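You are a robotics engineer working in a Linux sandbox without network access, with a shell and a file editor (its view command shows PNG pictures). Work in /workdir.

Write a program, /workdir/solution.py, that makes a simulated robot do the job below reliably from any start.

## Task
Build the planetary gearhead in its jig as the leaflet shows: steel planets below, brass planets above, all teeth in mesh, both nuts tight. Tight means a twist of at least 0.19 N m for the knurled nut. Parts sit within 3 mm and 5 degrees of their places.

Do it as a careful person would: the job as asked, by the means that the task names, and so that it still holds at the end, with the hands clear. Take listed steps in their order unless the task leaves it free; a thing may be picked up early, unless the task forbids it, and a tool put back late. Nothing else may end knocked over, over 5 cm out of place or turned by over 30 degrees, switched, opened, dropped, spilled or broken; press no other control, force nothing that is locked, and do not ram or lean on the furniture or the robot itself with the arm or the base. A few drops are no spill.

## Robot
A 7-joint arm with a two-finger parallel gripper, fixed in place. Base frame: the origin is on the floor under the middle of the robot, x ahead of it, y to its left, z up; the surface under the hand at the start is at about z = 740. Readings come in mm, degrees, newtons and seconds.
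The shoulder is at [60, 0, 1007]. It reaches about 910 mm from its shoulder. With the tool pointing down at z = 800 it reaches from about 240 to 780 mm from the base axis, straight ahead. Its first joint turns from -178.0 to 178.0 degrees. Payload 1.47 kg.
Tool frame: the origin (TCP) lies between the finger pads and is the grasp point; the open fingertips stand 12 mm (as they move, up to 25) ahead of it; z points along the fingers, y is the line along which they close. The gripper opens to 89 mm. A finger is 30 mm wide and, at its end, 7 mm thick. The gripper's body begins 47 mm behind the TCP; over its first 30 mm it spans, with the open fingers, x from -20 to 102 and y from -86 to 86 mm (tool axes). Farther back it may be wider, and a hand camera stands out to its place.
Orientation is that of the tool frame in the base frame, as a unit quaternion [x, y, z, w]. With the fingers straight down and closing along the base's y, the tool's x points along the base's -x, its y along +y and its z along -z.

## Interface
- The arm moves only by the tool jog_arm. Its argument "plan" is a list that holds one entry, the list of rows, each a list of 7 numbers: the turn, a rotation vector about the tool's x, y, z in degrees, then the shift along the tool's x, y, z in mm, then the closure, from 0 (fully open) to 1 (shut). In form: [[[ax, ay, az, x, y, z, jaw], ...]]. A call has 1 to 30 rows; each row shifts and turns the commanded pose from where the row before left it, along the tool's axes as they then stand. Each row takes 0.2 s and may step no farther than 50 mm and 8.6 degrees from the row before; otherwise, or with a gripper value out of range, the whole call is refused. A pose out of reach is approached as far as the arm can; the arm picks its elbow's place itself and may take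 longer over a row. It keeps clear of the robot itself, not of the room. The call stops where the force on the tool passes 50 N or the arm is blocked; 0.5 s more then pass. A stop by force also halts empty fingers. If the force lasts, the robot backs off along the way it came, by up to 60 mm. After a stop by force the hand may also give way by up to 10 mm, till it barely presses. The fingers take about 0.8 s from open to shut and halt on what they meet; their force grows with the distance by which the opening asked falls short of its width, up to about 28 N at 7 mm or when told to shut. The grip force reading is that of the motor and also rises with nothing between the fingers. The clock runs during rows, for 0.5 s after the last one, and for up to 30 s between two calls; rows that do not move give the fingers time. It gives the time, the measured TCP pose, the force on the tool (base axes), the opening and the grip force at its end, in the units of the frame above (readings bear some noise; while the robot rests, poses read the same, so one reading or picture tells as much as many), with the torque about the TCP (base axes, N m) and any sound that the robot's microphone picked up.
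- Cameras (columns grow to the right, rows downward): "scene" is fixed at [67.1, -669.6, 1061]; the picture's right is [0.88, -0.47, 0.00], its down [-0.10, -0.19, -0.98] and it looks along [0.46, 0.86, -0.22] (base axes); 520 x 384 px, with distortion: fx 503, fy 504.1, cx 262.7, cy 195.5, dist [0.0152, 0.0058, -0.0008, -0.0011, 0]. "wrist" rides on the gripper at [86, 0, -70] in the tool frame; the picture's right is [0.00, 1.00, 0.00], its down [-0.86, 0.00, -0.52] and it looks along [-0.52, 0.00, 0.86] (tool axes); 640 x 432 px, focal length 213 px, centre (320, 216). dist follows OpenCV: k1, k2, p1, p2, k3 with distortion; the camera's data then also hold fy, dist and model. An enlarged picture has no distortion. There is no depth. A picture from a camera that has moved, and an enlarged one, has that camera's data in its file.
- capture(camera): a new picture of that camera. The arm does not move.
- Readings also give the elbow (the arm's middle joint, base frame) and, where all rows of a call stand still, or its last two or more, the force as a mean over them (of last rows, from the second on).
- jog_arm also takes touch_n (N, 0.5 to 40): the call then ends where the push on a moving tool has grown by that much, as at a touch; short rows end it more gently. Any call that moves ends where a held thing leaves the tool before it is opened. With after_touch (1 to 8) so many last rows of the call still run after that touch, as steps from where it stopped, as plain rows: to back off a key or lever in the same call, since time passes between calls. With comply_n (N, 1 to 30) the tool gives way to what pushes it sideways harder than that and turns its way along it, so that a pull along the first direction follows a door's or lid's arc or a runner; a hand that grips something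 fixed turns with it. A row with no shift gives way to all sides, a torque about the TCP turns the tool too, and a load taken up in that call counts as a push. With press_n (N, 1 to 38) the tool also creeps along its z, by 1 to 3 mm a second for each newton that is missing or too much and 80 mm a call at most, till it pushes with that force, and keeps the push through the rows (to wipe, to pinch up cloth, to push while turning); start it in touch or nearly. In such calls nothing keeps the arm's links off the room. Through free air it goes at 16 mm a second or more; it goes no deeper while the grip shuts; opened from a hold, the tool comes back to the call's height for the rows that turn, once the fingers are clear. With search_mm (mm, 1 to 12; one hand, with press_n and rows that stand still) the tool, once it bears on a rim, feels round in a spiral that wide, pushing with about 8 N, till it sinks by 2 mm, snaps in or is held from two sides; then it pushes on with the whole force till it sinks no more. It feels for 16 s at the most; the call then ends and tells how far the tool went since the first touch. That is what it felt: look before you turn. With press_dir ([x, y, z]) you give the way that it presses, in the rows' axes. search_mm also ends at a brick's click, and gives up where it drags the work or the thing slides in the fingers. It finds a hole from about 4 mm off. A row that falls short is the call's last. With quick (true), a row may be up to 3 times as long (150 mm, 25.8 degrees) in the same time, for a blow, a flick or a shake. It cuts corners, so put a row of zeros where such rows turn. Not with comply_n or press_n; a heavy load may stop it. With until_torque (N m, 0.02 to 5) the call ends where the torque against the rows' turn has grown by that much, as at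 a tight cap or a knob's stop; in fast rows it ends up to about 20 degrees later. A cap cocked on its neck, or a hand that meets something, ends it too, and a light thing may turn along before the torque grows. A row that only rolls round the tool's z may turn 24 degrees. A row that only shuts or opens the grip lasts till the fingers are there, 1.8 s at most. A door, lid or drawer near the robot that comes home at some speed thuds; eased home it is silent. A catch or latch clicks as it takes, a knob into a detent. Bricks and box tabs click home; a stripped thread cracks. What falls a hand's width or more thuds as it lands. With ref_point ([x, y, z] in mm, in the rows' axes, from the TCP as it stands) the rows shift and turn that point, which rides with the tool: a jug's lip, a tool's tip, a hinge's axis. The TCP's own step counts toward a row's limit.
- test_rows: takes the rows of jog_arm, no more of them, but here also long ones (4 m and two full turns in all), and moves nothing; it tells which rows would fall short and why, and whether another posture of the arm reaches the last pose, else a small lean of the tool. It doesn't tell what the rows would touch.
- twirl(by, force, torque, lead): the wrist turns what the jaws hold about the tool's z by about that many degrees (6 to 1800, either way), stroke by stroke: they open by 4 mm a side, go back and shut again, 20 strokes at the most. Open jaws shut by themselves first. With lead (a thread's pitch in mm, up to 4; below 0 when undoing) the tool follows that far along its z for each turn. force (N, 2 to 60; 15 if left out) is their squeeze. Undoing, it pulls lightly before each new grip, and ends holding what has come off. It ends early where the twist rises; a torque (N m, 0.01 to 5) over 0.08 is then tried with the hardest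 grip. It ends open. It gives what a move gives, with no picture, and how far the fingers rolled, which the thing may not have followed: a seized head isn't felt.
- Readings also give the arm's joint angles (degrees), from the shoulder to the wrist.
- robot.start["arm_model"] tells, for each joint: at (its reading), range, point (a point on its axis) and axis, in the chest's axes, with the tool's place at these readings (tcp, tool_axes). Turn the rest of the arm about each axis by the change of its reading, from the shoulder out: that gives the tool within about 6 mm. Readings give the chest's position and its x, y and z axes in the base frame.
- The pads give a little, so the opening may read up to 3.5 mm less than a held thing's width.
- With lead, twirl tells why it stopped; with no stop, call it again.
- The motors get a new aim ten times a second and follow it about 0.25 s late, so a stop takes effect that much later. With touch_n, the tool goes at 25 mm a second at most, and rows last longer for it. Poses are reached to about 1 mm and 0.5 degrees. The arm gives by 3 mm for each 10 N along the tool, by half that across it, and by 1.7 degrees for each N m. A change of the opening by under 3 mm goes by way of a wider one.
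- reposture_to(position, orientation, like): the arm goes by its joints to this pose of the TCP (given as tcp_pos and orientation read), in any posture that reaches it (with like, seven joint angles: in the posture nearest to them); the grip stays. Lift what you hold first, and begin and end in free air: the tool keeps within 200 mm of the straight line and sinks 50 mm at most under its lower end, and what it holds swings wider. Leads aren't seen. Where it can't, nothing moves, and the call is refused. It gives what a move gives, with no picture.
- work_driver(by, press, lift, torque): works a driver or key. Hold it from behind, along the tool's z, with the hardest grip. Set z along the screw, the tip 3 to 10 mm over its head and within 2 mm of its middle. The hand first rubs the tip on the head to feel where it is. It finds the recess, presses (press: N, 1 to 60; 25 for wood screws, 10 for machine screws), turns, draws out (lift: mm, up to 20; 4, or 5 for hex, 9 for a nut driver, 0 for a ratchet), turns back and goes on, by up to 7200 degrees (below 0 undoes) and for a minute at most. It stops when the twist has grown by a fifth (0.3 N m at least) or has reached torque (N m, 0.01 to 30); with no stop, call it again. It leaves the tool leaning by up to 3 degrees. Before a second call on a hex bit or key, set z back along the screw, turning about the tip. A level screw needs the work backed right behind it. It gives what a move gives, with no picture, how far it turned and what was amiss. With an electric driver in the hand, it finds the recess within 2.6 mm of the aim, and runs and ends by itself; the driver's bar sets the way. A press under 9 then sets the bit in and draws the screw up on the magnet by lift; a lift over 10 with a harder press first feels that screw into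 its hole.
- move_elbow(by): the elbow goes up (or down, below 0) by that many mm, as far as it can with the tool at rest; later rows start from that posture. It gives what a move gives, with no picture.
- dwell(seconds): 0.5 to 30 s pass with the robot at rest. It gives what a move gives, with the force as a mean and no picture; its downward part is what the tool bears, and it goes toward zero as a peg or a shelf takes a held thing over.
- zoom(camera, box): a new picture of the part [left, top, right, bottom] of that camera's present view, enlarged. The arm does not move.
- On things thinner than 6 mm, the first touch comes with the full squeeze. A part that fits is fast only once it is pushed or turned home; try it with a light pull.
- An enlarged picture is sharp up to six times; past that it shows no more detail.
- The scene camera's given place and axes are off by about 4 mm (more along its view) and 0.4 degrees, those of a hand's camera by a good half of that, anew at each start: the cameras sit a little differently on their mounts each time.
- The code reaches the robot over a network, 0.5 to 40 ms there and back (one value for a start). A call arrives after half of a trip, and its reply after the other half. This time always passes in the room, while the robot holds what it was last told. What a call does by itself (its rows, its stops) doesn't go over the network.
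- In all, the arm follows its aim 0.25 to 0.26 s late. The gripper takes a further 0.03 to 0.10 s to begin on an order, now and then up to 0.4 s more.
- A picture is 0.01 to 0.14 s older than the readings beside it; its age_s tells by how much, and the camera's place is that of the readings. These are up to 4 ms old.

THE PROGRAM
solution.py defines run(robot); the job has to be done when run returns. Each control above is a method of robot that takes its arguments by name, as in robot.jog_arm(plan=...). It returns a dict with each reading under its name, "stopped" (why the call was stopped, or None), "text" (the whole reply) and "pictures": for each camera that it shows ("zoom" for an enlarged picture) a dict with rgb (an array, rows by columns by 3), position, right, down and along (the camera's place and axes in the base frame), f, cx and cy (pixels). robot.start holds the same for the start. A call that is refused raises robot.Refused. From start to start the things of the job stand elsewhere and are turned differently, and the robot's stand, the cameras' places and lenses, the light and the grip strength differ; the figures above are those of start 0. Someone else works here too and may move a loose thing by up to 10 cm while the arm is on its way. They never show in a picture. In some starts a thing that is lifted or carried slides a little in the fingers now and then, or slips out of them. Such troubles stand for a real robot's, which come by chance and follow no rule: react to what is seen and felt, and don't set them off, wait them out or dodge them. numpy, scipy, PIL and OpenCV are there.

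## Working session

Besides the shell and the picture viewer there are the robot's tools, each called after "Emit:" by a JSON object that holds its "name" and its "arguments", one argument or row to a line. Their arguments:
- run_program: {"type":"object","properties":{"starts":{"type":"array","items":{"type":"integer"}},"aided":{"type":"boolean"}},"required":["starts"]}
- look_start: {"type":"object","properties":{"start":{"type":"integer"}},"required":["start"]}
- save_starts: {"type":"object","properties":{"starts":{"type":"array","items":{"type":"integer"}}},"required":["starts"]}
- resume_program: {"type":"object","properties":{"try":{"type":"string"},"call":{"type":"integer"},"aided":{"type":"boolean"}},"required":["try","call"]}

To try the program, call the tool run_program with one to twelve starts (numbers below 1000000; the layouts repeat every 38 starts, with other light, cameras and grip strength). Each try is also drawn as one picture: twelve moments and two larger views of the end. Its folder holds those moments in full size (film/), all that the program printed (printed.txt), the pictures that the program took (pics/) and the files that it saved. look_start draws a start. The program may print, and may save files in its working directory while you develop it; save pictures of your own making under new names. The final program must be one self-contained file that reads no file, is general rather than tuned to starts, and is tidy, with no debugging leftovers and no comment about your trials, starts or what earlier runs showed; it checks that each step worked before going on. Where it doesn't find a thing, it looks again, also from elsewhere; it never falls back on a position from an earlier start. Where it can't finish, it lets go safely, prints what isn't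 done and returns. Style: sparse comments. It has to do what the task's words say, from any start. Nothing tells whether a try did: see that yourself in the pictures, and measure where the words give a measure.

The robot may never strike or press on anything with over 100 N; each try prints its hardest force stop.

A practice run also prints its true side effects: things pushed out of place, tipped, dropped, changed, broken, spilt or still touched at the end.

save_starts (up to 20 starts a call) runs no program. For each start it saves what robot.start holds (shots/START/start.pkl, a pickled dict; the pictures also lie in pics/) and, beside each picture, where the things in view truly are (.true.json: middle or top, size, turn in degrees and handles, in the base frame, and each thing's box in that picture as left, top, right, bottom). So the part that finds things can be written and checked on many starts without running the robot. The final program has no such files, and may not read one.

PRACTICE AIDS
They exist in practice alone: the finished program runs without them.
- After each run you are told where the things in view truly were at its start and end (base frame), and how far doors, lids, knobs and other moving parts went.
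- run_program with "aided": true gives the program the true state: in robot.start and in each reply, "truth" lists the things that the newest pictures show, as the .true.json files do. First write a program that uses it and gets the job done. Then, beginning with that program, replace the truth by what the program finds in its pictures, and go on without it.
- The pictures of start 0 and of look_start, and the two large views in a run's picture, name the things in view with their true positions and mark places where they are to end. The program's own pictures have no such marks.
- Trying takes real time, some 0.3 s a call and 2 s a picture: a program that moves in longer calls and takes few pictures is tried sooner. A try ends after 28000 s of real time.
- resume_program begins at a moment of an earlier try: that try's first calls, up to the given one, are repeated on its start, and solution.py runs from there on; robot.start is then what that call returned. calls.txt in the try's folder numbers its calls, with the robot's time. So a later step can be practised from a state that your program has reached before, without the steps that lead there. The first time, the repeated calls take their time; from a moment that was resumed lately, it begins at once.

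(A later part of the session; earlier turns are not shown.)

Emit:
{"name": "run_program", "arguments": {
  "starts": [75,62,72,44]
}}

```text
start 75: the program ran to its end; ended at 1551 s after 601 calls; force stops 0; side effects: none; picture: runs/027_start75/film.png
truly, at the start (base frame, mm): output housing middle [681.0, 297.0, 788.0], turned -140.0 degrees; output carrier middle [341.0, 110.0, 772.0], turned 178.0 degrees; middle carrier middle [525.0, -67.0, 758.0], turned 112.0 degrees; sun gear middle [413.0, 374.0, 756.0], turned 34.0 degrees; steel planet gear middle [549.0, -58.0, 746.0], turned -80.0 degrees; steel planet gear middle [414.0, -167.0, 746.0], turned -97.0 degrees; steel planet gear middle [721.0, -147.0, 746.0], turned 119.0 degrees; toothed ring middle [366.0, 25.0, 751.0], turned 24.0 degrees; brass planet gear middle [630.0, 44.0, 746.0], turned -18.0 degrees; brass planet gear middle [736.0, 31.0, 746.0], turned -29.0 degrees; brass planet gear middle [616.0, -115.0, 746.0], turned 109.0 degrees; toothed ring middle [535.0, -149.0, 751.0], turned 168.0 degrees; input cover middle [349.0, 200.0, 746.0], turned -11.0 degrees; knurled nut middle [427.0, 122.0, 750.0], turned 39.0 degrees; knurled nut middle [677.0, 8.0, 750.0], turned -7.0 degrees; carrier stand middle [515.0, 295.0, 752.0], turned -90.0 degrees
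truly, at the end (base frame, mm): output housing middle [540.0, 100.0, 813.0], turned -91.0 degrees; sun gear middle [540.0, 100.0, 840.0], turned 53.0 degrees; toothed ring middle [540.0, 100.0, 805.0], turned -91.0 degrees; toothed ring middle [540.0, 100.0, 826.0], turned -91.0 degrees; input cover middle [540.0, 100.0, 843.0], turned 89.0 degrees; knurled nut middle [540.0, 140.0, 857.0], turned -61.0 degrees; knurled nut middle [540.0, 60.0, 857.0], turned -39.0 degrees; carrier stand middle [515.0, 295.0, 752.0], turned -90.0 degrees; leaflet middle [878.0, 93.0, 873.0], turned -92.0 degrees
In place: output housing.
In place: output carrier.
In place: steel planet.
In place: steel planet.
In place: steel planet.
In place: toothed ring.
In place: middle carrier.
Mishap: the brass planet is no longer where it was.
In place: brass planet.
In place: brass planet.
In place: brass planet.
In place: toothed ring.
In place: sun gear.
In place: input cover.
In place: knurled nut.
In place: knurled nut.
Both nuts are tight.

start 62: the program ran to its end; ended at 1678 s after 689 calls; force stops 0; side effects: none; picture: runs/027_start62/film.png
truly, at the start (base frame, mm): output housing middle [630.0, 412.0, 788.0], turned -169.0 degrees; output carrier middle [772.0, 107.0, 772.0], turned -44.0 degrees; middle carrier middle [436.0, 72.0, 758.0], turned -88.0 degrees; sun gear middle [463.0, 365.0, 756.0], turned 89.0 degrees; steel planet gear middle [497.0, -31.0, 746.0], turned 36.0 degrees; steel planet gear middle [686.0, 73.0, 746.0], turned -41.0 degrees; steel planet gear middle [614.0, -264.0, 746.0], turned 135.0 degrees; toothed ring middle [728.0, -29.0, 751.0], turned -118.0 degrees; brass planet gear middle [616.0, -110.0, 746.0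], turned -124.0 degrees; brass planet gear middle [395.0, -20.0, 746.0], turned 118.0 degrees; brass planet gear middle [491.0, -167.0, 746.0], turned 72.0 degrees; toothed ring middle [708.0, -306.0, 751.0], turned 96.0 degrees; input cover middle [432.0, 119.0, 746.0], turned -124.0 degrees; knurled nut middle [562.0, -176.0, 750.0], turned -70.0 degrees; knurled nut middle [567.0, -329.0, 750.0], turned -116.0 degrees; carrier stand middle [565.0, 245.0, 752.0], turned -90.0 degrees
truly, at the end (base frame, mm): output housing middle [590.0, 50.0, 813.0], turned -91.0 degrees; sun gear middle [590.0, 51.0, 840.0], turned 59.0 degrees; toothed ring middle [590.0, 51.0, 805.0], turned 89.0 degrees; toothed ring middle [590.0, 51.0, 826.0], turned 89.0 degrees; input cover middle [590.0, 51.0, 843.0], turned -91.0 degrees; knurled nut middle [590.0, 90.0, 857.0], turned -85.0 degrees; knurled nut middle [590.0, 11.0, 857.0], turned -130.0 degrees; carrier stand middle [565.0, 245.0, 752.0], turned -90.0 degrees
Mishap: the middle carrier slipped out of the fingers.
Mishap: the output housing slipped out of the fingers.
In place: output housing.
In place: output carrier.
In place: steel planet.
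In place: steel planet.
In place: steel planet.
In place: toothed ring.
In place: middle carrier.
In place: brass planet.
In place: brass planet.
In place: brass planet.
In place: toothed ring.
In place: sun gear.
In place: input cover.
In place: knurled nut.
In place: knurled nut.
Both nuts are tight.

start 72: the program ran to its end; ended at 1480 s after 654 calls; force stops 0; side effects: none; picture: runs/027_start72/film.png
truly, at the start (base frame, mm): output housing middle [346.0, 223.0, 788.0], turned 59.0 degrees; output carrier middle [695.0, 240.0, 772.0], turned 109.0 degrees; middle carrier middle [661.0, -11.0, 768.0], turned -102.0 degrees; sun gear middle [569.0, 386.0, 756.0], turned 150.0 degrees; steel planet gear middle [594.0, -208.0, 746.0], turned 14.0 degrees; steel planet gear middle [448.0, -241.0, 746.0], turned -78.0 degrees; steel planet gear middle [321.0, -178.0, 746.0], turned -78.0 degrees; toothed ring middle [543.0, -364.0, 751.0], turned 152.0 degrees; brass planet gear middle [390.0, 44.0, 746.0], turned -14.0 degrees; brass planet gear middle [403.0, -35.0, 746.0], turned 81.0 degrees; brass planet gear middle [660.0, 131.0, 746.0], turned 84.0 degrees; toothed ring middle [634.0, -108.0, 751.0], turned 164.0 degrees; input cover middle [654.0, 11.0, 746.0], turned -77.0 degrees; knurled nut middle [352.0, -236.0, 750.0], turned -81.0 degrees; knurled nut middle [723.0, -84.0, 750.0], turned -123.0 degrees; carrier stand middle [515.0, 195.0, 752.0], turned -90.0 degrees
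truly, at the end (base frame, mm): output housing middle [540.0, 0.0, 813.0], turned -89.0 degrees; sun gear middle [540.0, 0.0, 840.0], turned 73.0 degrees; toothed ring middle [540.0, 0.0, 826.0], turned 91.0 degrees; toothed ring middle [540.0, 0.0, 805.0], turned 91.0 degrees; input cover middle [540.0, 0.0, 843.0], turned -89.0 degrees; knurled nut middle [540.0, 40.0, 857.0], turned 101.0 degrees; knurled nut middle [540.0, -40.0, 857.0], turned -92.0 degrees; carrier stand middle [515.0, 195.0, 752.0], turned -90.0 degrees; leaflet middle [879.0, 33.0, 873.0], turned -95.0 degrees
In place: output housing.
In place: output carrier.
In place: steel planet.
In place: steel planet.
In place: steel planet.
In place: toothed ring.
In place: middle carrier.
In place: brass planet.
In place: brass planet.
In place: brass planet.
In place: toothed ring.
In place: sun gear.
In place: input cover.
In place: knurled nut.
Mishap: the knurled nut is no longer where it was.
Mishap: the knurled nut slipped out of the fingers.
In place: knurled nut.
Both nuts are tight.

start 44: the program ran to its end; ended at 1378 s after 620 calls; force stops 0; side effects: none; picture: runs/027_start44/film.png
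truly, at the start (base frame, mm): output housing middle [712.0, 275.0, 788.0], turned -103.0 degrees; output carrier middle [538.0, 445.0, 772.0], turned -13.0 degrees; middle carrier middle [639.0, -8.0, 756.0], turned 62.0 degrees; sun gear middle [590.0, 404.0, 756.0], turned 81.0 degrees; steel planet gear middle [715.0, -19.0, 746.0], turned 82.0 degrees; steel planet gear middle [554.0, -99.0, 746.0], turned -148.0 degrees; steel planet gear middle [860.0, -23.0, 746.0], turned -13.0 degrees; toothed ring middle [410.0, -108.0, 751.0], turned -14.0 degrees; brass planet gear middle [562.0, -43.0, 746.0], turned 21.0 degrees; brass planet gear middle [759.0, -218.0, 746.0], turned -1.0 degrees; brass planet gear middle [442.0, 64.0, 746.0], turned 163.0 degrees; toothed ring middle [733.0, -135.0, 751.0], turned 3.0 degrees; input cover middle [483.0, 181.0, 746.0], turned 147.0 degrees; knurled nut middle [515.0, -269.0, 750.0], turned 91.0 degrees; knurled nut middle [778.0, 167.0, 750.0], turned -148.0 degrees
truly, at the end (base frame, mm): output housing middle [640.0, 100.0, 813.0], turned -90.0 degrees; sun gear middle [640.0, 101.0, 840.0], turned 24.0 degrees; toothed ring middle [640.0, 101.0, 826.0], turned -89.0 degrees; toothed ring middle [640.0, 101.0, 805.0], turned -89.0 degrees; input cover middle [640.0, 101.0, 843.0], turned -89.0 degrees; knurled nut middle [640.0, 60.0, 857.0], turned 85.0 degrees; knurled nut middle [640.0, 140.0, 857.0], turned 152.0 degrees; carrier stand middle [615.0, 295.0, 752.0], turned -90.0 degrees
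In place: output housing.
In place: output carrier.
In place: steel planet.
In place: steel planet.
In place: steel planet.
In place: toothed ring.
In place: middle carrier.
In place: brass planet.
In place: brass planet.
Mishap: the brass planet is no longer where it was.
In place: brass planet.
In place: toothed ring.
In place: sun gear.
In place: input cover.
Mishap: the knurled nut is no longer where it was.
In place: knurled nut.
In place: knurled nut.
Both nuts are tight.
```

```bash
cd /workdir && cmp solution.py final_v3.py.txt && wc -l solution.py && ls && ls dev
```

```text
2049 solution.py
__pycache__
dev
dev_bak_015
dev_bak_017
dev_bak_018
dev_bak_020
dev_bak_026
final_v1.py.txt
final_v2.py.txt
final_v3.py.txt
pics
runs
shots
solution.py
start0
a_vision.py
b_arm.py
b_find.py
b_parts.py
base0.py
build.sh
c_task.py
calls.py
d18.py
drops.py
ends.py
final.py
geo.py
inside.py
lib.py
mont.py
show.py
t1.py
t2.py
t3.py
t4.py
t5.py
t6.py
t7.py
t8.py
t9.py
test_any.py
undef.py
z_log.py
```

Emit:
{"name": "run_program", "arguments": {
  "starts": [42,45,50,52,53,55]
}}

```text
start 42: the program ran to its end; ended at 1206 s after 547 calls; force stops 0; side effects: none; picture: runs/028_start42/film.png
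truly, at the start (base frame, mm): output housing middle [731.0, 92.0, 788.0], turned -89.0 degrees; output carrier middle [395.0, 265.0, 772.0], turned 51.0 degrees; middle carrier middle [658.0, 374.0, 756.0], turned -42.0 degrees; sun gear middle [456.0, 321.0, 756.0], turned 5.0 degrees; steel planet gear middle [577.0, -226.0, 746.0], turned 79.0 degrees; steel planet gear middle [576.0, -302.0, 746.0], turned -127.0 degrees; steel planet gear middle [610.0, -378.0, 746.0], turned 52.0 degrees; toothed ring middle [441.0, 131.0, 751.0], turned 131.0 degrees; brass planet gear middle [702.0, -277.0, 746.0], turned 3.0 degrees; brass planet gear middle [540.0, -71.0, 746.0], turned 164.0 degrees; brass planet gear middle [681.0, 168.0, 746.0], turned -63.0 degrees; toothed ring middle [638.0, -97.0, 751.0], turned -45.0 degrees; input cover middle [732.0, 260.0, 746.0], turned 72.0 degrees; knurled nut middle [351.0, -170.0, 750.0], turned 62.0 degrees; knurled nut middle [441.0, 39.0, 750.0], turned 157.0 degrees; carrier stand middle [565.0, 245.0, 752.0], turned -90.0 degrees
truly, at the end (base frame, mm): output housing middle [590.0, 50.0, 813.0], turned -89.0 degrees; sun gear middle [590.0, 51.0, 840.0], turned -37.0 degrees; toothed ring middle [590.0, 50.0, 826.0], turned -89.0 degrees; toothed ring middle [590.0, 50.0, 805.0], turned 91.0 degrees; input cover middle [590.0, 50.0, 843.0], turned 91.0 degrees; knurled nut middle [590.0, 90.0, 857.0], turned 56.0 degrees; knurled nut middle [590.0, 10.0, 857.0], turned 98.0 degrees; carrier stand middle [565.0, 245.0, 752.0], turned -90.0 degrees; leaflet middle [904.0, 55.0, 873.0], turned -88.0 degrees
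In place: output housing.
In place: output carrier.
In place: steel planet.
In place: steel planet.
In place: steel planet.
In place: toothed ring.
In place: middle carrier.
In place: brass planet.
In place: brass planet.
In place: brass planet.
Mishap: the toothed ring slipped out of the fingers.
In place: toothed ring.
In place: sun gear.
In place: input cover.
In place: knurled nut.
In place: knurled nut.
Both nuts are tight.

start 45: the program ran to its end; ended at 1426 s after 556 calls; force stops 0; side effects: none; picture: runs/028_start45/film.png
truly, at the start (base frame, mm): output housing middle [447.0, 300.0, 788.0], turned -12.0 degrees; output carrier middle [648.0, 418.0, 772.0], turned -4.0 degrees; middle carrier middle [457.0, 213.0, 756.0], turned 165.0 degrees; sun gear middle [496.0, 147.0, 756.0], turned 133.0 degrees; steel planet gear middle [683.0, 278.0, 746.0], turned -98.0 degrees; steel planet gear middle [665.0, 25.0, 746.0], turned 98.0 degrees; steel planet gear middle [516.0, -73.0, 746.0], turned -148.0 degrees; toothed ring middle [450.0, 38.0, 751.0], turned -41.0 degrees; brass planet gear middle [605.0, -183.0, 746.0], turned -16.0 degrees; brass planet gear middle [638.0, 336.0, 746.0], turned 77.0 degrees; brass planet gear middle [550.0, -182.0, 746.0], turned 3.0 degrees; toothed ring middle [653.0, -64.0, 751.0], turned -51.0 degrees; input cover middle [739.0, 130.0, 746.0], turned 138.0 degrees; knurled nut middle [785.0, -28.0, 750.0], turned -84.0 degrees; knurled nut middle [544.0, -2.0, 750.0], turned -79.0 degrees; carrier stand middle [565.0, 295.0, 752.0], turned -90.0 degrees
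truly, at the end (base frame, mm): output housing middle [590.0, 100.0, 813.0], turned 90.0 degrees; sun gear middle [590.0, 100.0, 840.0], turned 35.0 degrees; toothed ring middle [590.0, 100.0, 805.0], turned -90.0 degrees; toothed ring middle [590.0, 100.0, 826.0], turned -90.0 degrees; input cover middle [590.0, 100.0, 843.0], turned -90.0 degrees; knurled nut middle [590.0, 60.0, 857.0], turned -114.0 degrees; knurled nut middle [590.0, 140.0, 857.0], turned -15.0 degrees; carrier stand middle [565.0, 295.0, 752.0], turned -90.0 degrees
In place: output housing.
In place: output carrier.
In place: steel planet.
In place: steel planet.
In place: steel planet.
In place: toothed ring.
In place: middle carrier.
In place: brass planet.
In place: brass planet.
In place: brass planet.
In place: toothed ring.
In place: sun gear.
In place: input cover.
In place: knurled nut.
In place: knurled nut.
Both nuts are tight.

start 50: the program ran to its end; ended at 1353 s after 582 calls; force stops 0; side effects: none; picture: runs/028_start50/film.png
truly, at the start (base frame, mm): output housing middle [614.0, 184.0, 788.0], turned 64.0 degrees; output carrier middle [343.0, 275.0, 772.0], turned -112.0 degrees; middle carrier middle [620.0, 392.0, 756.0], turned -50.0 degrees; sun gear middle [452.0, 99.0, 756.0], turned -99.0 degrees; steel planet gear middle [443.0, 51.0, 746.0], turned 151.0 degrees; steel planet gear middle [438.0, 158.0, 746.0], turned -102.0 degrees; steel planet gear middle [474.0, -166.0, 746.0], turned -120.0 degrees; toothed ring middle [619.0, -131.0, 751.0], turned -156.0 degrees; brass planet gear middle [393.0, 43.0, 746.0], turned -71.0 degrees; brass planet gear middle [382.0, -121.0, 746.0], turned 83.0 degrees; brass planet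 gear middle [454.0, -112.0, 746.0], turned 45.0 degrees; toothed ring middle [361.0, -30.0, 751.0], turned -160.0 degrees; input cover middle [695.0, 41.0, 746.0], turned 173.0 degrees; knurled nut middle [595.0, 85.0, 750.0], turned 33.0 degrees; knurled nut middle [506.0, -322.0, 750.0], turned 4.0 degrees
truly, at the end (base frame, mm): output housing middle [540.0, 50.0, 813.0], turned 89.0 degrees; sun gear middle [540.0, 50.0, 840.0], turned 176.0 degrees; toothed ring middle [540.0, 50.0, 826.0], turned 89.0 degrees; toothed ring middle [540.0, 50.0, 805.0], turned 89.0 degrees; input cover middle [540.0, 50.0, 843.0], turned -91.0 degrees; knurled nut middle [540.0, 90.0, 857.0], turned -13.0 degrees; knurled nut middle [540.0, 10.0, 857.0], turned -5.0 degrees; carrier stand middle [515.0, 245.0, 752.0], turned -90.0 degrees; leaflet middle [899.0, -17.0, 873.0], turned -89.0 degrees
In place: output housing.
In place: output carrier.
In place: steel planet.
In place: steel planet.
In place: steel planet.
In place: toothed ring.
In place: middle carrier.
In place: brass planet.
In place: brass planet.
In place: brass planet.
In place: toothed ring.
In place: sun gear.
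In place: input cover.
Mishap: the fingers met something beside the knurled nut.
Mishap: the fingers met something beside the knurled nut.
Mishap: the fingers met something beside the knurled nut.
Mishap: the fingers met something beside the knurled nut.
Mishap: the fingers met something beside the knurled nut.
Mishap: the fingers met something beside the knurled nut.
Mishap: the fingers met something beside the knurled nut.
In place: knurled nut.
In place: knurled nut.
Both nuts are tight.

start 52: the program ran to its end; ended at 1372 s after 522 calls; force stops 0; side effects: none; picture: runs/028_start52/film.png
truly, at the start (base frame, mm): output housing middle [713.0, 220.0, 788.0], turned 63.0 degrees; output carrier middle [393.0, 122.0, 772.0], turned 101.0 degrees; middle carrier middle [570.0, 389.0, 756.0], turned 105.0 degrees; sun gear middle [507.0, 359.0, 756.0], turned 79.0 degrees; steel planet gear middle [664.0, -18.0, 746.0], turned 139.0 degrees; steel planet gear middle [430.0, 16.0, 746.0], turned 78.0 degrees; steel planet gear middle [533.0, -126.0, 746.0], turned 73.0 degrees; toothed ring middle [574.0, -214.0, 751.0], turned 113.0 degrees; brass planet gear middle [461.0, 80.0, 746.0], turned 37.0 degrees; brass planet gear middle [467.0, -140.0, 746.0], turned 29.0 degrees; brass planet gear middle [347.0, 14.0, 746.0], turned 17.0 degrees; toothed ring middle [715.0, -241.0, 751.0], turned -94.0 degrees; input cover middle [682.0, 69.0, 746.0], turned 53.0 degrees; knurled nut middle [453.0, -417.0, 750.0], turned 27.0 degrees; knurled nut middle [535.0, -353.0, 750.0], turned 56.0 degrees; carrier stand middle [515.0, 195.0, 752.0], turned -90.0 degrees
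truly, at the end (base frame, mm): output housing middle [540.0, 0.0, 813.0], turned 89.0 degrees; sun gear middle [540.0, 0.0, 840.0], turned 43.0 degrees; toothed ring middle [540.0, 0.0, 805.0], turned 89.0 degrees; toothed ring middle [540.0, 1.0, 826.0], turned -91.0 degrees; input cover middle [540.0, 0.0, 843.0], turned -91.0 degrees; knurled nut middle [540.0, -40.0, 857.0], turned 35.0 degrees; knurled nut middle [540.0, 40.0, 857.0], turned 48.0 degrees; carrier stand middle [515.0, 195.0, 752.0], turned -90.0 degrees; leaflet middle [895.0, 19.0, 873.0], turned -90.0 degrees
In place: output housing.
In place: output carrier.
In place: steel planet.
In place: steel planet.
In place: steel planet.
In place: toothed ring.
In place: middle carrier.
In place: brass planet.
In place: brass planet.
In place: brass planet.
In place: toothed ring.
In place: sun gear.
In place: input cover.
In place: knurled nut.
In place: knurled nut.
Both nuts are tight.

start 53: the program ran to its end; ended at 1527 s after 556 calls; force stops 0; side effects: none; picture: runs/028_start53/film.png
truly, at the start (base frame, mm): output housing middle [611.0, 288.0, 788.0], turned 103.0 degrees; output carrier middle [547.0, 425.0, 772.0], turned 32.0 degrees; middle carrier middle [433.0, 249.0, 756.0], turned -33.0 degrees; sun gear middle [372.0, 273.0, 756.0], turned -148.0 degrees; steel planet gear middle [714.0, -150.0, 746.0], turned 156.0 degrees; steel planet gear middle [411.0, 5.0, 746.0], turned 61.0 degrees; steel planet gear middle [509.0, -289.0, 746.0], turned -47.0 degrees; toothed ring middle [519.0, -180.0, 751.0], turned -142.0 degrees; brass planet gear middle [641.0, -219.0, 746.0], turned -174.0 degrees; brass planet gear middle [493.0, -73.0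, 746.0], turned -172.0 degrees; brass planet gear middle [418.0, 80.0, 746.0], turned -86.0 degrees; toothed ring middle [356.0, -317.0, 751.0], turned -31.0 degrees; input cover middle [671.0, 41.0, 746.0], turned 17.0 degrees; knurled nut middle [388.0, -182.0, 750.0], turned 104.0 degrees; knurled nut middle [548.0, -85.0, 750.0], turned -52.0 degrees; carrier stand middle [515.0, 245.0, 752.0], turned -90.0 degrees
truly, at the end (base frame, mm): output housing middle [540.0, 51.0, 813.0], turned 89.0 degrees; sun gear middle [540.0, 51.0, 840.0], turned -159.0 degrees; toothed ring middle [540.0, 51.0, 805.0], turned 90.0 degrees; toothed ring middle [540.0, 51.0, 826.0], turned 89.0 degrees; input cover middle [540.0, 51.0, 843.0], turned 90.0 degrees; knurled nut middle [540.0, 91.0, 857.0], turned 98.0 degrees; knurled nut middle [540.0, 11.0, 857.0], turned -102.0 degrees; carrier stand middle [515.0, 245.0, 752.0], turned -90.0 degrees; leaflet middle [861.0, -30.0, 873.0], turned -89.0 degrees
In place: output housing.
In place: output carrier.
In place: steel planet.
In place: steel planet.
In place: steel planet.
In place: toothed ring.
In place: middle carrier.
In place: brass planet.
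In place: brass planet.
In place: brass planet.
In place: toothed ring.
In place: sun gear.
In place: input cover.
In place: knurled nut.
In place: knurled nut.
Both nuts are tight.

start 55: the program ran to its end; ended at 1341 s after 618 calls; force stops 0; side effects: none; picture: runs/028_start55/film.png
truly, at the start (base frame, mm): output housing middle [474.0, 500.0, 788.0], turned -58.0 degrees; output carrier middle [475.0, 58.0, 772.0], turned 96.0 degrees; middle carrier middle [570.0, -18.0, 756.0], turned -30.0 degrees; sun gear middle [575.0, 445.0, 756.0], turned 151.0 degrees; steel planet gear middle [365.0, 190.0, 746.0], turned 16.0 degrees; steel planet gear middle [314.0, -52.0, 746.0], turned -50.0 degrees; steel planet gear middle [402.0, 109.0, 746.0], turned 162.0 degrees; toothed ring middle [686.0, 57.0, 751.0], turned 55.0 degrees; brass planet gear middle [586.0, -87.0, 746.0], turned -47.0 degrees; brass planet gear middle [628.0, 375.0, 746.0], turned 169.0 degrees; brass planet gear middle [342.0, -189.0, 746.0], turned 33.0 degrees; toothed ring middle [471.0, -89.0, 751.0], turned -177.0 degrees; input cover middle [729.0, 177.0, 746.0], turned 14.0 degrees; knurled nut middle [686.0, -210.0, 750.0], turned 105.0 degrees; knurled nut middle [411.0, 202.0, 750.0], turned 160.0 degrees; carrier stand middle [515.0, 345.0, 752.0], turned -90.0 degrees
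truly, at the end (base frame, mm): output housing middle [540.0, 150.0, 813.0], turned -90.0 degrees; sun gear middle [541.0, 150.0, 840.0], turned 127.0 degrees; toothed ring middle [540.0, 151.0, 805.0], turned 90.0 degrees; toothed ring middle [541.0, 150.0, 826.0], turned -90.0 degrees; input cover middle [541.0, 150.0, 843.0], turned -90.0 degrees; knurled nut middle [540.0, 190.0, 857.0], turned 105.0 degrees; knurled nut middle [540.0, 110.0, 857.0], turned 91.0 degrees; carrier stand middle [515.0, 345.0, 752.0], turned -90.0 degrees
In place: output housing.
In place: output carrier.
In place: steel planet.
In place: steel planet.
In place: steel planet.
In place: toothed ring.
Mishap: the middle carrier has shifted in the fingers.
In place: middle carrier.
In place: brass planet.
In place: brass planet.
In place: brass planet.
Mishap: the toothed ring slipped out of the fingers.
In place: toothed ring.
In place: sun gear.
In place: input cover.
In place: knurled nut.
In place: knurled nut.
Both nuts are tight.
```

```bash
cd /workdir && cat dev/ends.py dev/inside.py && ls runs | tail -12 && ls runs/028_start50 && cat runs/028_start50/printed.txt | tail -20 && grep -n "met something beside" solution.py
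```

```text
import sys,cv2,numpy as np
ims=[]
for r in sys.argv[1:]:
    im=cv2.imread('/workdir/runs/%s/film.png'%r)[600:].copy()
    cv2.putText(im,r,(55,24),0,.8,(0,255,255),2);ims.append(im)
cv2.imwrite('/tmp/a.png',np.vstack(ims))
import sys,json,glob,cv2,numpy as np
rows=[]
for arg in sys.argv[1:]:
    run,x,y=arg.split(',');row=[]
    metas=[(f,json.load(open(f))) for f in sorted(glob.glob('/workdir/runs/%s/pics/*_zoom.json'%run))]
    for z,name in ((815.3,'lower ring on'),(855.5,'sun in')):
        P=np.array([float(x),float(y),z]);hits=[]
        for f,m in metas:
            R=np.array([m['right'],m['down'],m['along']]);d=R@(P-m['position'])
            px=np.array([m['cx'],m['cy']])+m['f']*d[:2]/d[2]
            if abs(m['position'][2]-z-175)<2.6 and np.linalg.norm(px-[320,216])<30: hits.append(f)
        im=cv2.imread(hits[-1][:-4]+'png')[46:386,150:490] if hits else np.zeros((340,340,3),'u1')
        im=(255*(im/255)**.7).astype('u1');cv2.putText(im,run[-2:]+' '+name,(4,18),0,.6,(0,255,255),2);row.append(im)
    rows.append(np.hstack(row))
cv2.imwrite('/tmp/a.png',np.vstack([np.hstack(rows[i:i+2]) for i in range(0,len(rows),2)]))
026_start36
026_start37
027_start44
027_start62
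027_start72
027_start75
028_start42
028_start45
028_start50
028_start52
028_start53
028_start55
calls.txt
film
film.png
pics
printed.txt
solution.py
In place: steel planet.
In place: steel planet.
In place: toothed ring.
In place: middle carrier.
In place: brass planet.
In place: brass planet.
In place: brass planet.
In place: toothed ring.
In place: sun gear.
In place: input cover.
Mishap: the fingers met something beside the knurled nut.
Mishap: the fingers met something beside the knurled nut.
Mishap: the fingers met something beside the knurled nut.
Mishap: the fingers met something beside the knurled nut.
Mishap: the fingers met something beside the knurled nut.
Mishap: the fingers met something beside the knurled nut.
Mishap: the fingers met something beside the knurled nut.
In place: knurled nut.
In place: knurled nut.
Both nuts are tight.
1653:            raise Trouble(f'the fingers met something beside the {kind.label}')
```

View /workdir/runs/028_start50/film.png

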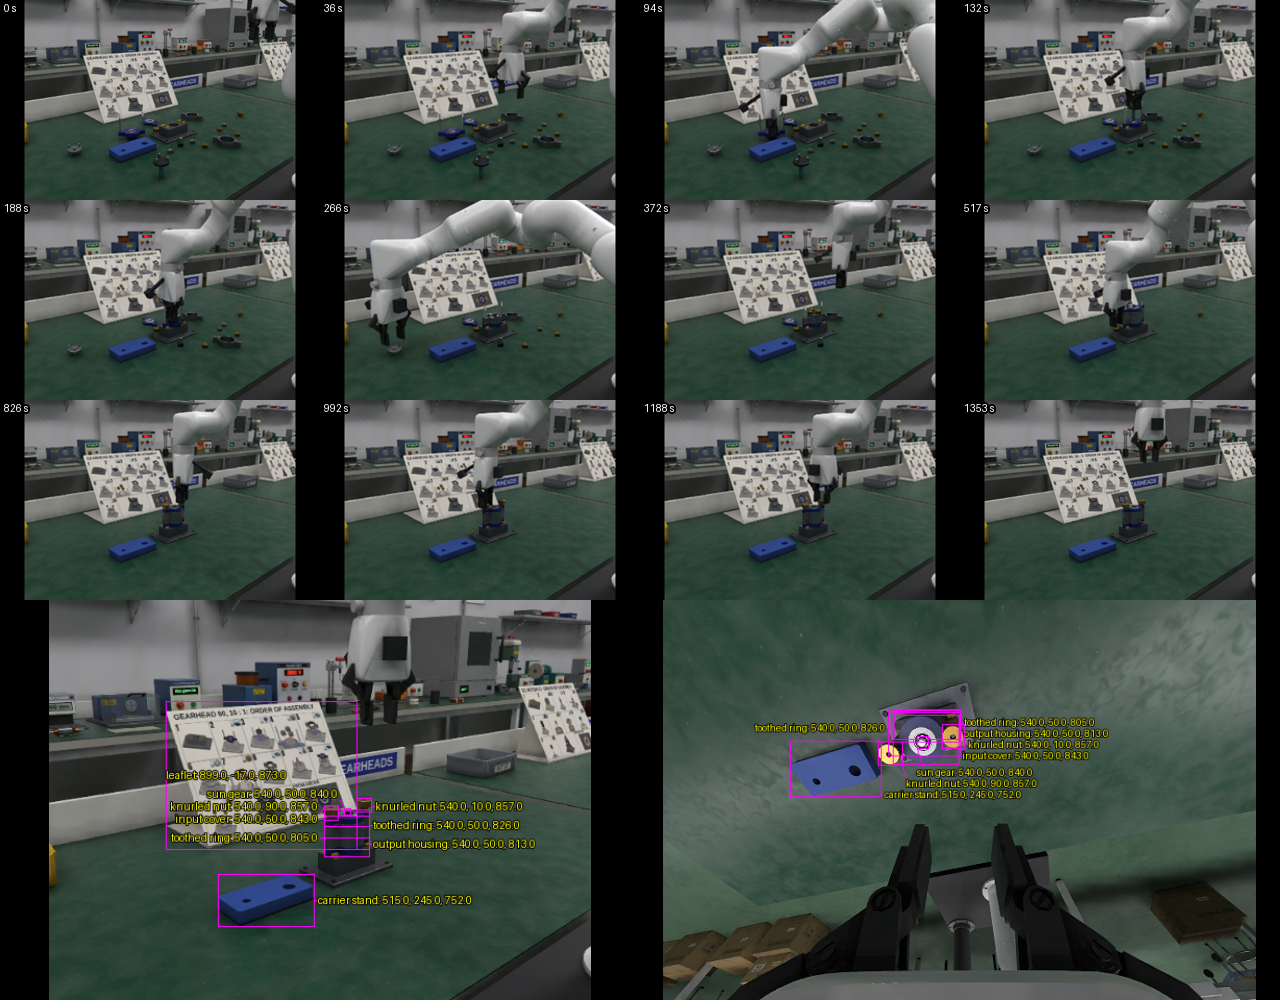

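```bash
cd /workdir && sed -n 1480,1720p solution.py
```

```text
        hint, widest = self.lost.get(kind), 80 - 0.9 * kind.body.size
        strangers = self.ground.strangers(views, self.loose + self.built, kind)[:3]
        spots = [(spot, 20 + 0.7 * kind.body.size) for spot in strangers]
        if hint is not None and apart(hint, self.jig.p) < (250 if wide else 110):
            spots.insert(0 if apart(hint, self.jig.p) < 60 and not wide else len(spots), (self.jig.p + UP * 45, widest))
        if hint is not None and wide:
            things = sorted((p for p in self.loose if p.kind.radius > 20), key=lambda p: apart(p.pose.p, hint))
            spots += [(p.tops.mean(0), min(p.kind.radius, widest)) for p in things[:3]]
        return spots

    def search(self, kind):
        """Looks for a missing part where it was lost, then all over the bench; returns it if only a scan finds it."""
        hint, found = self.lost.get(kind), []
        for wide in (True,) if hint is None else (False, True):
            views = self.sweep() if wide else self.two_views(
                np.r_[hint[:2], self.bench + 60 * (apart(hint, self.jig.p) < 70)], 280, 130)
            self.take_stock(views)
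            if not self.missing(kind):
                return None
            spots = self.likely_spots(kind, views, wide)
            while spots:
                spot, span = spots.pop(0)
                guesses = self.scan(kind, spot, span)
                if span > 45:
                    spots[:0] = [(p.middle, 14) for p in guesses]
                    continue
                found += guesses[:1]
                if guesses and guesses[0].fit > 0.75:
                    return self.adopt(guesses)
        return self.adopt(found)

    def adopt(self, guesses):
        part = max((p for p in guesses if p.fit > 0.58), key=lambda p: p.fit, default=None)
        self.loose += [part] if part else []
        return part

    def locate(self, kind):
        """A freshly seen loose part of that kind; a missing one is looked for first."""
        def choose(parts):
            return max(parts, key=lambda p: 200 * min(p.fit, 0.8) - apart(p.pose.p, self.jig.p), default=None)

        unsure = [p for p in self.loose if p.kind is kind and p.astray]
        self.lost.update({kind: p.middle for p in unsure})
        self.loose = [p for p in self.loose if p not in unsure]
        for attempt in range(5):
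            part = self.search(kind) if self.missing(kind) else None
            if part:
                return part
            if not self.missing(kind):
                self.lost.pop(kind, None)
            part = choose([p for p in self.loose if p.kind is kind])
            if not part:
                continue
            views = self.two_views(part.pose.p, 250, 85, 70 * (attempt > 0))
            self.ground.add(views)
            self.take_stock(views)
            part = choose([p for p in self.loose if p.kind is kind and all(shows(v, p) for v in views)])
            if part and part.fit < 0.75:
                self.loose.remove(part)
                part = self.adopt(self.scan(kind, part.middle, 14))
            if part:
                return part
        raise Lost(f'no {kind.label} was found')

    def free_spots(self, part):
        """Spots on the bench, the roomy ones near the part first."""
        spots = np.array([FOOT + polar(r, a) for r in range(360, 640, 20) for a in range(-42, 43, 3)])
        spots = spots[spots[:, 0] > 400] * [1, 1, 0] + UP * self.bench
        room = cKDTree(self.obstacles()[:, :2]).query(spots[:, :2])[0] - part.kind.radius
        return spots[np.argsort(0.04 * np.linalg.norm(spots - part.middle, axis=1) - np.minimum(room, 55))]


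# ---------------------------------------------------------------- handling

class Hand(Cell):
    """Picks parts up and puts them in place."""

    def place_costs(self, kind, target, offset, points, slack):
        boxes, out = hand_boxes(kind.width, kind.width + slack), {}
        for heading in kind.grips:
            aim = Aim.of(target * grip_of(kind, heading, offset))
            if aim.in_reach():
                out[heading] = (risk(clearance(aim, boxes, points)) + 0.004 * abs(offset)
                                + 2e-4 * abs(aim.heading - azimuth(aim.p)))
        return out

    def pick_cost(self, part, grip, points, width):
        aim, boxes = Aim.of(part.pose * grip), hand_boxes(width, width + 8)
        if not (aim.in_reach() and aim.backed(25).in_reach()) or lowest(aim, boxes) < self.bench + 0.3:
            return np.inf
        tried = sum(np.linalg.norm(aim.p - a.p) < 12 and abs(wrap(aim.heading - a.heading)) < 25 for a in self.failed)
        return risk(clearance(aim, boxes, points) - 2) + 2e-4 * abs(aim.heading - azimuth(aim.p)) + 0.3 * tried

    def direct_grip(self, part, target, slack):
        """The grip that suits both the part's place and its target, that target turned to suit, and the pick's cost."""
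        kind, points, options = part.kind, self.obstacles(part), []
        here, there = near(points, part.pose.p), near(points, target.p)
        for offset in (0, 3, -3, 6, -6) if kind in (STEEL, BRASS) else (0,):
            places = self.place_costs(kind, target, offset, there, slack)
            for heading in kind.grips:
                pick = self.pick_cost(part, grip_of(kind, heading, offset), here, kind.width)
                pick += 0.004 * abs(wrap(heading, 180)) * (kind.period == 180)
                options += [(pick + cost, cost - min(places.values()) + pick, heading, offset, h - heading)
                            for h, cost in places.items() if (h - heading) % kind.period == 0]
        _, avoidable, heading, offset, turn = min(options)
        return grip_of(kind, heading, offset), target * upright([0, 0, 0], turn), avoidable

    def any_grip(self, part, points):
        """The best grip for just moving the part, its width and its cost; the hand leans to reach far."""
        kind, best, points = part.kind, (None, 0, np.inf), with_walls(points)
        for grip, width, cost in [] if part.fallen else upright_grips(part):
            stud = [part.pose.apply([-np.sign(grip.p[0]) * STUD, 0, 95])] * (width < kind.width)
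            cost += self.pick_cost(part, grip, np.vstack([points, *stud]), width)
            best = min(best, (grip, width, cost), key=lambda option: option[2])
        for grip, width, cost in sorted(stray_grips(part), key=lambda option: option[2]) if part.astray else []:
            if cost < best[2]:
                cost += self.pick_cost(part, grip, points, width)
            if cost < best[2] and clearance(grip, hand_boxes(width + 4, width + 8), kind.body.points) > 0:
                best = grip, width, cost
        return best

    def make_room(self, part):
        """Stands the part on a free spot within reach, or first moves a neighbour that is in the fingers' way."""
        @functools.lru_cache(None)
        def best(p, *without):
            return self.any_grip(p, near(self.obstacles(p, *without), p.pose.p, 220))

        options = [(best(part)[2], part)]
        if options[0][0] > 1.0:
            others = [p for p in self.loose if p is not part and p.kind is not STAND
                      and apart(p.pose.p, part.pose.p) < p.kind.radius + part.kind.radius + 45]
            options += [(best(p)[2] + best(part, p)[2] + 0.3, p) for p in others]
        part = min(options, key=lambda option: option[0])[1]
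        grip, width, cost = best(part)
        if cost > 6:
            self.mirages.append((part.kind, part.middle))
            raise Trouble(f'the fingers cannot get at the {part.kind.label}')
        self.pick(part, grip, width)
        self.set_down()

    def look_at(self, part):
        kind = part.kind
        if part.fallen:
            return self.arm.look(part.middle, kind.body.size + 8)
        if kind is SUN:
            return self.arm.look(part.pose.apply(UP * 21), 17)
        return self.arm.look(part.face, kind.radius + 5)

    def confirm(self, part):
        """A last look from just above, unless the stack hides the part from there."""
        kind, view = part.kind, self.look_at(part)
        if part.astray and Relief(self.built, part.middle, self.bench).open_share(view, part.shape, part.pose) < 0.75:
            return
        pose, _ = refine(part.shape, [view], best_of(part.shape, [view], shifted([part.pose], 2, 0.5), 0.2))
        fit = crispness(part.shape, view, pose) / (kind.any_way if part.fallen else kind.usual)
        if fit < 0.4:
            self.mirages += [(kind, part.middle)] * part.astray
            raise Trouble(f'the {kind.label} is no longer where it was')
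        if not part.fallen:
            part.pose = Pose(pose.p, part.pose.R) if kind is NUT else pose

    def pick(self, part, grip, width):
        arm, kind = self.arm, part.kind
        rise = tip_ahead(width) + 10 - grip.inverse().apply(kind.body.points)[:, 2].min()
        arm.jaw = 1 - (width + 8) / OPEN
        self.failed.append(Aim.of(part.pose * grip))
        self.travel(self.failed[-1].backed(rise))
        self.confirm(part)
        aim = Aim.of(part.pose * grip)
        arm.settle(aim.backed(min(rise, 25)))
        arm.glide(aim, touch_n=5)
        if np.linalg.norm(arm.pose.p - aim.p) > 3.5:
            arm.glide(aim.backed(rise))
            raise Trouble(f'the fingers met something beside the {kind.label}')
        arm.set_gap(0)
        if abs(arm.gap - width) > 3:
            arm.set_gap(max(width, arm.gap) + 8)
            arm.glide(aim.backed(rise))
            raise Trouble(f'the grip on the {kind.label} failed')
        view = self.look_at(part)
        self.loose.remove(part)
        self.failed.pop()
        self.lost.pop(kind, None)
        self.part, self.hold = part, Hold(part, view, arm.gap)
        self.lift()

    def lift(self):
        """Draws the held part up gently: off the bench, or out of the stack and off the studs."""
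        arm = self.arm
        self.check_grip()
        foot = self.part.pose.p
        if 20 < apart(foot, self.jig.p) < 60 and self.part.middle[2] < self.bench + JIG_TOP:
            arm.glide(arm.aim.shifted(UP * 4 + 7 * unit((foot - self.jig.p) * [1, 1, 0])), comply=3)
        by = self.stud_top + 3 - foot[2] if self.built[1:] and apart(foot, self.jig.p) < 60 else 15
        if by > 1:
            arm.glide(arm.aim.shifted(UP * by), step=8, comply=30 if by == 15 else 3)
            self.check_grip()

    def in_hand(self):
        """Measures whether the part has slid or tipped in the fingers."""
        self.check_grip()
        view = self.look_at(self.part)
        tipped = self.hold.update(view)
        if tipped > 6:
            raise Trouble(f'the {self.part.kind.label} has tipped in the fingers')

    def tool_for(self, pose):
        return Aim.of(pose * self.hold.pose.inverse())

    def height_over(self, target):
        self.check_grip()
        return self.part.pose.p[2] - target.p[2]

    def release(self, slack):
        arm, part = self.arm, self.part
        if arm.gap < 2.5:
            self.check_grip()
        if arm.force[2] > 2.5:
            arm.glide(arm.aim.shifted(UP * 0.25 * arm.force[2]))
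        arm.set_gap(arm.gap + slack)
        self.part = None
        arm.glide(arm.aim.backed(20), step=7)
        return part

    def free_place(self):
        """An aim that stands the held part on a free spot. The hand pitches sideways, where the wrist has room."""
        arm, part, held = self.arm, self.part, self.hold.pose
        pitch, _, below = standing(part.kind, held)
        boxes, points = hand_boxes(arm.gap, arm.gap + 8), self.obstacles()
        now = np.clip(arm.aim.heading - azimuth(arm.aim.p), -120, 120)
        aside = min(90, ROLL_LIMIT - 4 - abs(pitch))
        turns = [now] * int(abs(pitch) < 12) + sorted((aside, -aside), key=lambda turn: abs(turn - now))
        for spot, turn in itertools.product(self.free_spots(part), turns):
            aim = Aim.pitched(LEVEL, azimuth(spot) + turn, pitch)
            aim = aim.shifted(spot - (aim * held).apply(part.kind.body.middle))
            aim = aim.at_height(self.bench + max(below, aim.p[2] - lowest(aim, boxes)))
            if aim.in_reach() and clearance(aim, boxes, points) > 20 and aim.limb_room(points) > 15:
                return aim
        raise Trouble('there is no free spot on the bench')

    def set_down(self):
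```

```bash
cd /workdir && cat dev/calls.py; awk 'NR>=330 && NR<=470' runs/028_start50/calls.txt | cut -c1-200
```

```text
import sys
exec(open('/workdir/dev/show.py').read().split("if __name__")[0])
np.set_printoptions(precision=2,suppress=True,linewidth=220)
L,F=load(sys.argv[1])
for n in range(int(sys.argv[2]),min(len(L),int(sys.argv[3])+1)):
    name,k,o=L[n]
    if isinstance(o,str): print(n,name,'REFUSED',o);continue
    if name=='zoom' or name=='capture': print(n,name);continue
    R=Rotation.from_quat(o['orientation']).as_matrix()
    s=''
    if name=='jog_arm':
        rows=np.array(k['plan'][0]);s='%d rows d=%s r=%s jaw %.2f %s'%(len(rows),R@rows[:,3:6].sum(0),R@rows[:,:3].sum(0),rows[-1,6],{a:b for a,b in k.items() if a!='plan'})
    else: s=str(k)
    q=Pose([0,0,0],R@np.diag([1,-1,-1.]))
    print(n,name[:4],s,'->t%.1f'%o['t'],np.array(o['tcp_pos']),'h%.1f'%q.yaw,lean_of(q.R[:,2])[:2],'F',np.array(o['force']),'gap',o['finger_gap'],(o['stopped'] or '')[:50])
330 451.5 s jog_arm
331 456.4 s jog_arm
332 456.4 s zoom
333 457.3 s jog_arm
334 460.3 s jog_arm
335 461.5 s jog_arm
336 462.6 s jog_arm
337 464.4 s jog_arm
338 464.5 s zoom
339 466.1 s jog_arm
340 466.1 s zoom
341 468.1 s jog_arm
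342 468.1 s zoom
343 470.0 s jog_arm
344 470.0 s zoom
345 474.4 s jog_arm
346 474.4 s zoom
347 475.2 s jog_arm
348 476.8 s jog_arm
349 478.1 s jog_arm
350 480.2 s jog_arm
351 480.2 s zoom
352 482.2 s jog_arm
353 482.2 s zoom
354 484.9 s jog_arm
355 484.9 s zoom
356 485.7 s jog_arm
357 487.3 s jog_arm
358 488.7 s jog_arm
359 490.7 s jog_arm
360 490.7 s zoom
361 492.6 s jog_arm
362 492.7 s zoom
363 495.3 s jog_arm
364 495.4 s zoom
365 496.1 s jog_arm
366 497.7 s jog_arm
367 499.0 s jog_arm
368 501.1 s jog_arm
369 501.1 s zoom
370 503.0 s jog_arm
371 503.0 s zoom
372 505.7 s jog_arm
373 505.7 s zoom
374 506.5 s jog_arm
375 508.1 s jog_arm
376 509.4 s jog_arm
377 511.5 s jog_arm
378 511.5 s zoom
379 513.4 s jog_arm
380 513.4 s zoom
381 516.1 s jog_arm
382 516.1 s zoom
383 516.9 s jog_arm
384 517.6 s jog_arm
385 519.2 s jog_arm
386 520.5 s jog_arm
387 522.6 s jog_arm
388 522.6 s zoom
389 524.6 s jog_arm
390 524.6 s zoom
391 527.2 s jog_arm
392 527.3 s zoom
393 528.0 s jog_arm
394 529.6 s jog_arm
395 530.9 s jog_arm
396 533.0 s jog_arm
397 533.0 s zoom
398 535.0 s jog_arm
399 535.0 s zoom
400 537.5 s jog_arm
401 537.6 s zoom
402 538.3 s jog_arm
403 539.9 s jog_arm
404 541.2 s jog_arm
405 543.3 s jog_arm
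406 543.3 s zoom
407 545.3 s jog_arm
408 545.3 s zoom
409 547.9 s jog_arm
410 547.9 s zoom
411 548.6 s jog_arm
412 550.2 s jog_arm
413 551.3 s jog_arm
414 551.3 s zoom
415 552.3 s jog_arm
416 553.2 s jog_arm
417 555.2 s jog_arm
418 557.5 s jog_arm
419 558.7 s jog_arm
420 559.8 s jog_arm
421 561.7 s jog_arm
422 561.8 s zoom
423 563.5 s jog_arm
424 563.5 s zoom
425 565.9 s jog_arm
426 565.9 s zoom
427 566.7 s jog_arm
428 568.2 s jog_arm
429 569.5 s jog_arm
430 569.5 s zoom
431 570.5 s jog_arm
432 573.5 s jog_arm
433 573.5 s zoom
434 574.3 s jog_arm
435 575.0 s jog_arm
436 575.8 s jog_arm
437 577.6 s jog_arm
438 579.3 s jog_arm
439 640.8 s twirl
440 641.5 s jog_arm
441 700.9 s twirl
442 736.2 s twirl
443 737.1 s jog_arm
444 738.2 s jog_arm
445 741.4 s jog_arm
446 741.4 s zoom
447 743.1 s jog_arm
448 743.1 s zoom
449 745.8 s jog_arm
450 745.8 s zoom
451 746.5 s jog_arm
452 747.2 s jog_arm
453 748.0 s jog_arm
454 749.5 s jog_arm
455 750.8 s jog_arm
456 750.9 s zoom
457 751.8 s jog_arm
458 757.0 s jog_arm
459 757.0 s zoom
460 757.8 s jog_arm
461 758.5 s jog_arm
462 759.9 s jog_arm
463 762.4 s jog_arm
464 762.4 s zoom
465 764.2 s jog_arm
466 826.0 s twirl
467 885.6 s twirl
468 922.6 s twirl
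469 923.6 s jog_arm
470 924.7 s jog_arm
```

```bash
cd /workdir && ls runs/028_start50/pics | wc -l && ls runs/028_start50/pics | tail -5; cat runs/028_start50/pics/$(ls runs/028_start50/pics | grep json | tail -1); grep -n "^def \|^class \|    def " solution.py | sed -n 90,260p
```

```text
312
523_zoom.png
578_zoom.json
578_zoom.png
580_zoom.json
580_zoom.png
{"position": [546.4, -36.2, 1050.9], "right": [-0.4084, -0.9128, -0.0025], "down": [-0.7834, 0.3491, 0.5143], "along": [-0.4686, 0.212, -0.8576], "f": 636.8, "cx": 472.5, "cy": 491.1, "age_s": 0.049}652:def box_points(x0, x1, y0, y1, z, step=4.0):
657:def eared_points(z, hole=0.0):
662:def carrier_points(top):
667:class Body:
673:    def __init__(self, cylinders, rims=(), ears=(), studs=()):
695:def pins_on(top):
712:def either_end(*angles):
716:class Kind:
725:    def __init__(self, name, label, count, colour, face, circles, patch, period, usual, tops,
768:class Part:
771:    def __init__(self, kind, pose, fit=1.0, astray=False):
775:    def face(self):
779:    def middle(self):
783:    def fallen(self):
787:    def shape(self):
791:    def tops(self):
794:    def covers(self, other, view):
803:    def clashes(self, other, view):
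809:def grip_of(kind, heading, offset=0.0, lean=0.0, at=None, width=None):
816:def upright_grips(part):
829:def standing(kind, held):
839:def righting_grips(part, radius, low, high, aside):
863:def end_grips(part):
873:def stray_grips(part):
882:class Plan:
885:    def __init__(self, low, high, step):
890:    def under(view, step):
895:    def at(self, z):
898:    def draw(self, view, z, image):
903:def edge_field(rgb):
911:def circle_score(field, radii):
920:def colour_name(rgb):
926:def colour_at(view, points):
930:def has_colour(view, kind, pose):
945:def crispness(shape, view, pose):
955:def shows(view, part):
961:def candidates(view, kinds, foot, least):
977:def judge(part, views, sigma=STANDING, reaches=(1.2, 0.8, 0.5), shape=None):
987:def face_about(part, view):
992:def recognise(views, kinds, foot, known=(), propped=False):
1008:def axes_round(step, widest):
1014:class Sketch:
1017:    def __init__(self, view, spot, colour):
1024:    def rate(self, shape, pose, shifts):
1036:def surface(points, places, radius):
1042:class Relief:
1045:    def __init__(self, things, spot, bench):
1051:    def over(self, points):
1055:    def open_to(self, view, points):
1059:    def open_share(self, view, shape, pose):
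1062:    def clear_views(self, views, shape, pose):
1067:    def resting_places(self, kind, span):
1079:def rough_poses(views, kind, span, relief):
1100:def by_studs(views, pose):
1112:def recognise_any_way(views, kind, span, relief):
1141:def sort_out(guesses, views, counts, rank):
1153:class Ground:
1156:    def __init__(self):
1162:    def bare_in(self, view):
1172:    def strangers(self, views, things, kind):
1196:    def add(self, views):
1211:class Hold:
1217:    def __init__(self, part, view, width):
1225:    def fit(self, view, poses, span, free):
1231:    def update(self, view):
1257:def risk(room):
1261:def near(points, centre, radius=150.0):
1265:def with_walls(points):
1271:def apart(a, b):
1275:class Cell:
1278:    def __init__(self, robot):
1287:    def bench(self):
1291:    def stud_top(self):
1294:    def obstacles(self, *without):
1297:    def safe_heights(self, aims, floor=0.0):
1316:    def safe_height(self, aim):
1319:    def check_grip(self):
1330:    def travel(self, aim):
1349:    def rise(self):
1356:    def view_from(self, point, heading, height, back=0.0, side=0.0, roll=0.0):
1367:    def two_views(self, point, height, radius, turn=0.0):
1375:    def four_views(self, point, radius):
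1388:    def sweep(self):
1405:    def find_jig(self):
1431:    def missing(self, kind):
1434:    def rank(self, part):
1439:    def take_stock(self, views):
1447:        def choose(guesses):
1465:    def scan(self, kind, spot, span):
1478:    def likely_spots(self, kind, views, wide):
1490:    def search(self, kind):
1511:    def adopt(self, guesses):
1516:    def locate(self, kind):
1518:        def choose(parts):
1544:    def free_spots(self, part):
1554:class Hand(Cell):
1557:    def place_costs(self, kind, target, offset, points, slack):
1566:    def pick_cost(self, part, grip, points, width):
1573:    def direct_grip(self, part, target, slack):
1587:    def any_grip(self, part, points):
1601:    def make_room(self, part):
1604:        def best(p, *without):
1620:    def look_at(self, part):
1628:    def confirm(self, part):
1641:    def pick(self, part, grip, width):
1666:    def lift(self):
1678:    def in_hand(self):
1686:    def tool_for(self, pose):
1689:    def height_over(self, target):
1693:    def release(self, slack):
1704:    def free_place(self):
1720:    def set_down(self):
1737:    def fetch(self, kind, target, slack):
1749:    def feel_in(self, target):
1768:    def insert(self, target, rise):
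1793:def leeway(kind):
1798:def in_place(part, target):
1803:class Job(Hand):
1804:    def __init__(self, robot):
1810:    def level(self, z, turn=0.0):
1813:    def pin_pose(self, i):
1818:    def sun_pose(self, z):
1826:    def middle_pose(self):
1830:    def measure_stage(self, views, *pins):
1845:    def view_stack(self, over, z, turn):
1848:    def inspect(self, kind, target):
1870:    def recover(self):
1881:    def tidy(self):
1893:    def retrieve(self, kind, target):
1904:    def mount(self, kind, target, rise, slack):
1916:    def put(self, kind, place, rise, slack=6):
1935:    def stage(self, carrier, kind):
1937:        def cost(order):
1949:    def thread_top(self, side):
1952:    def around(self, nut):
1958:    def twirl(self, by, force=15, torque=1.5 * TIGHT):
1964:    def screw(self, nut, calls):
1979:    def stroke(self, nut):
1988:    def wring(self, nut):
1997:    def tighten(self, side):
2020:    def build(self):
2038:def run(robot):
```

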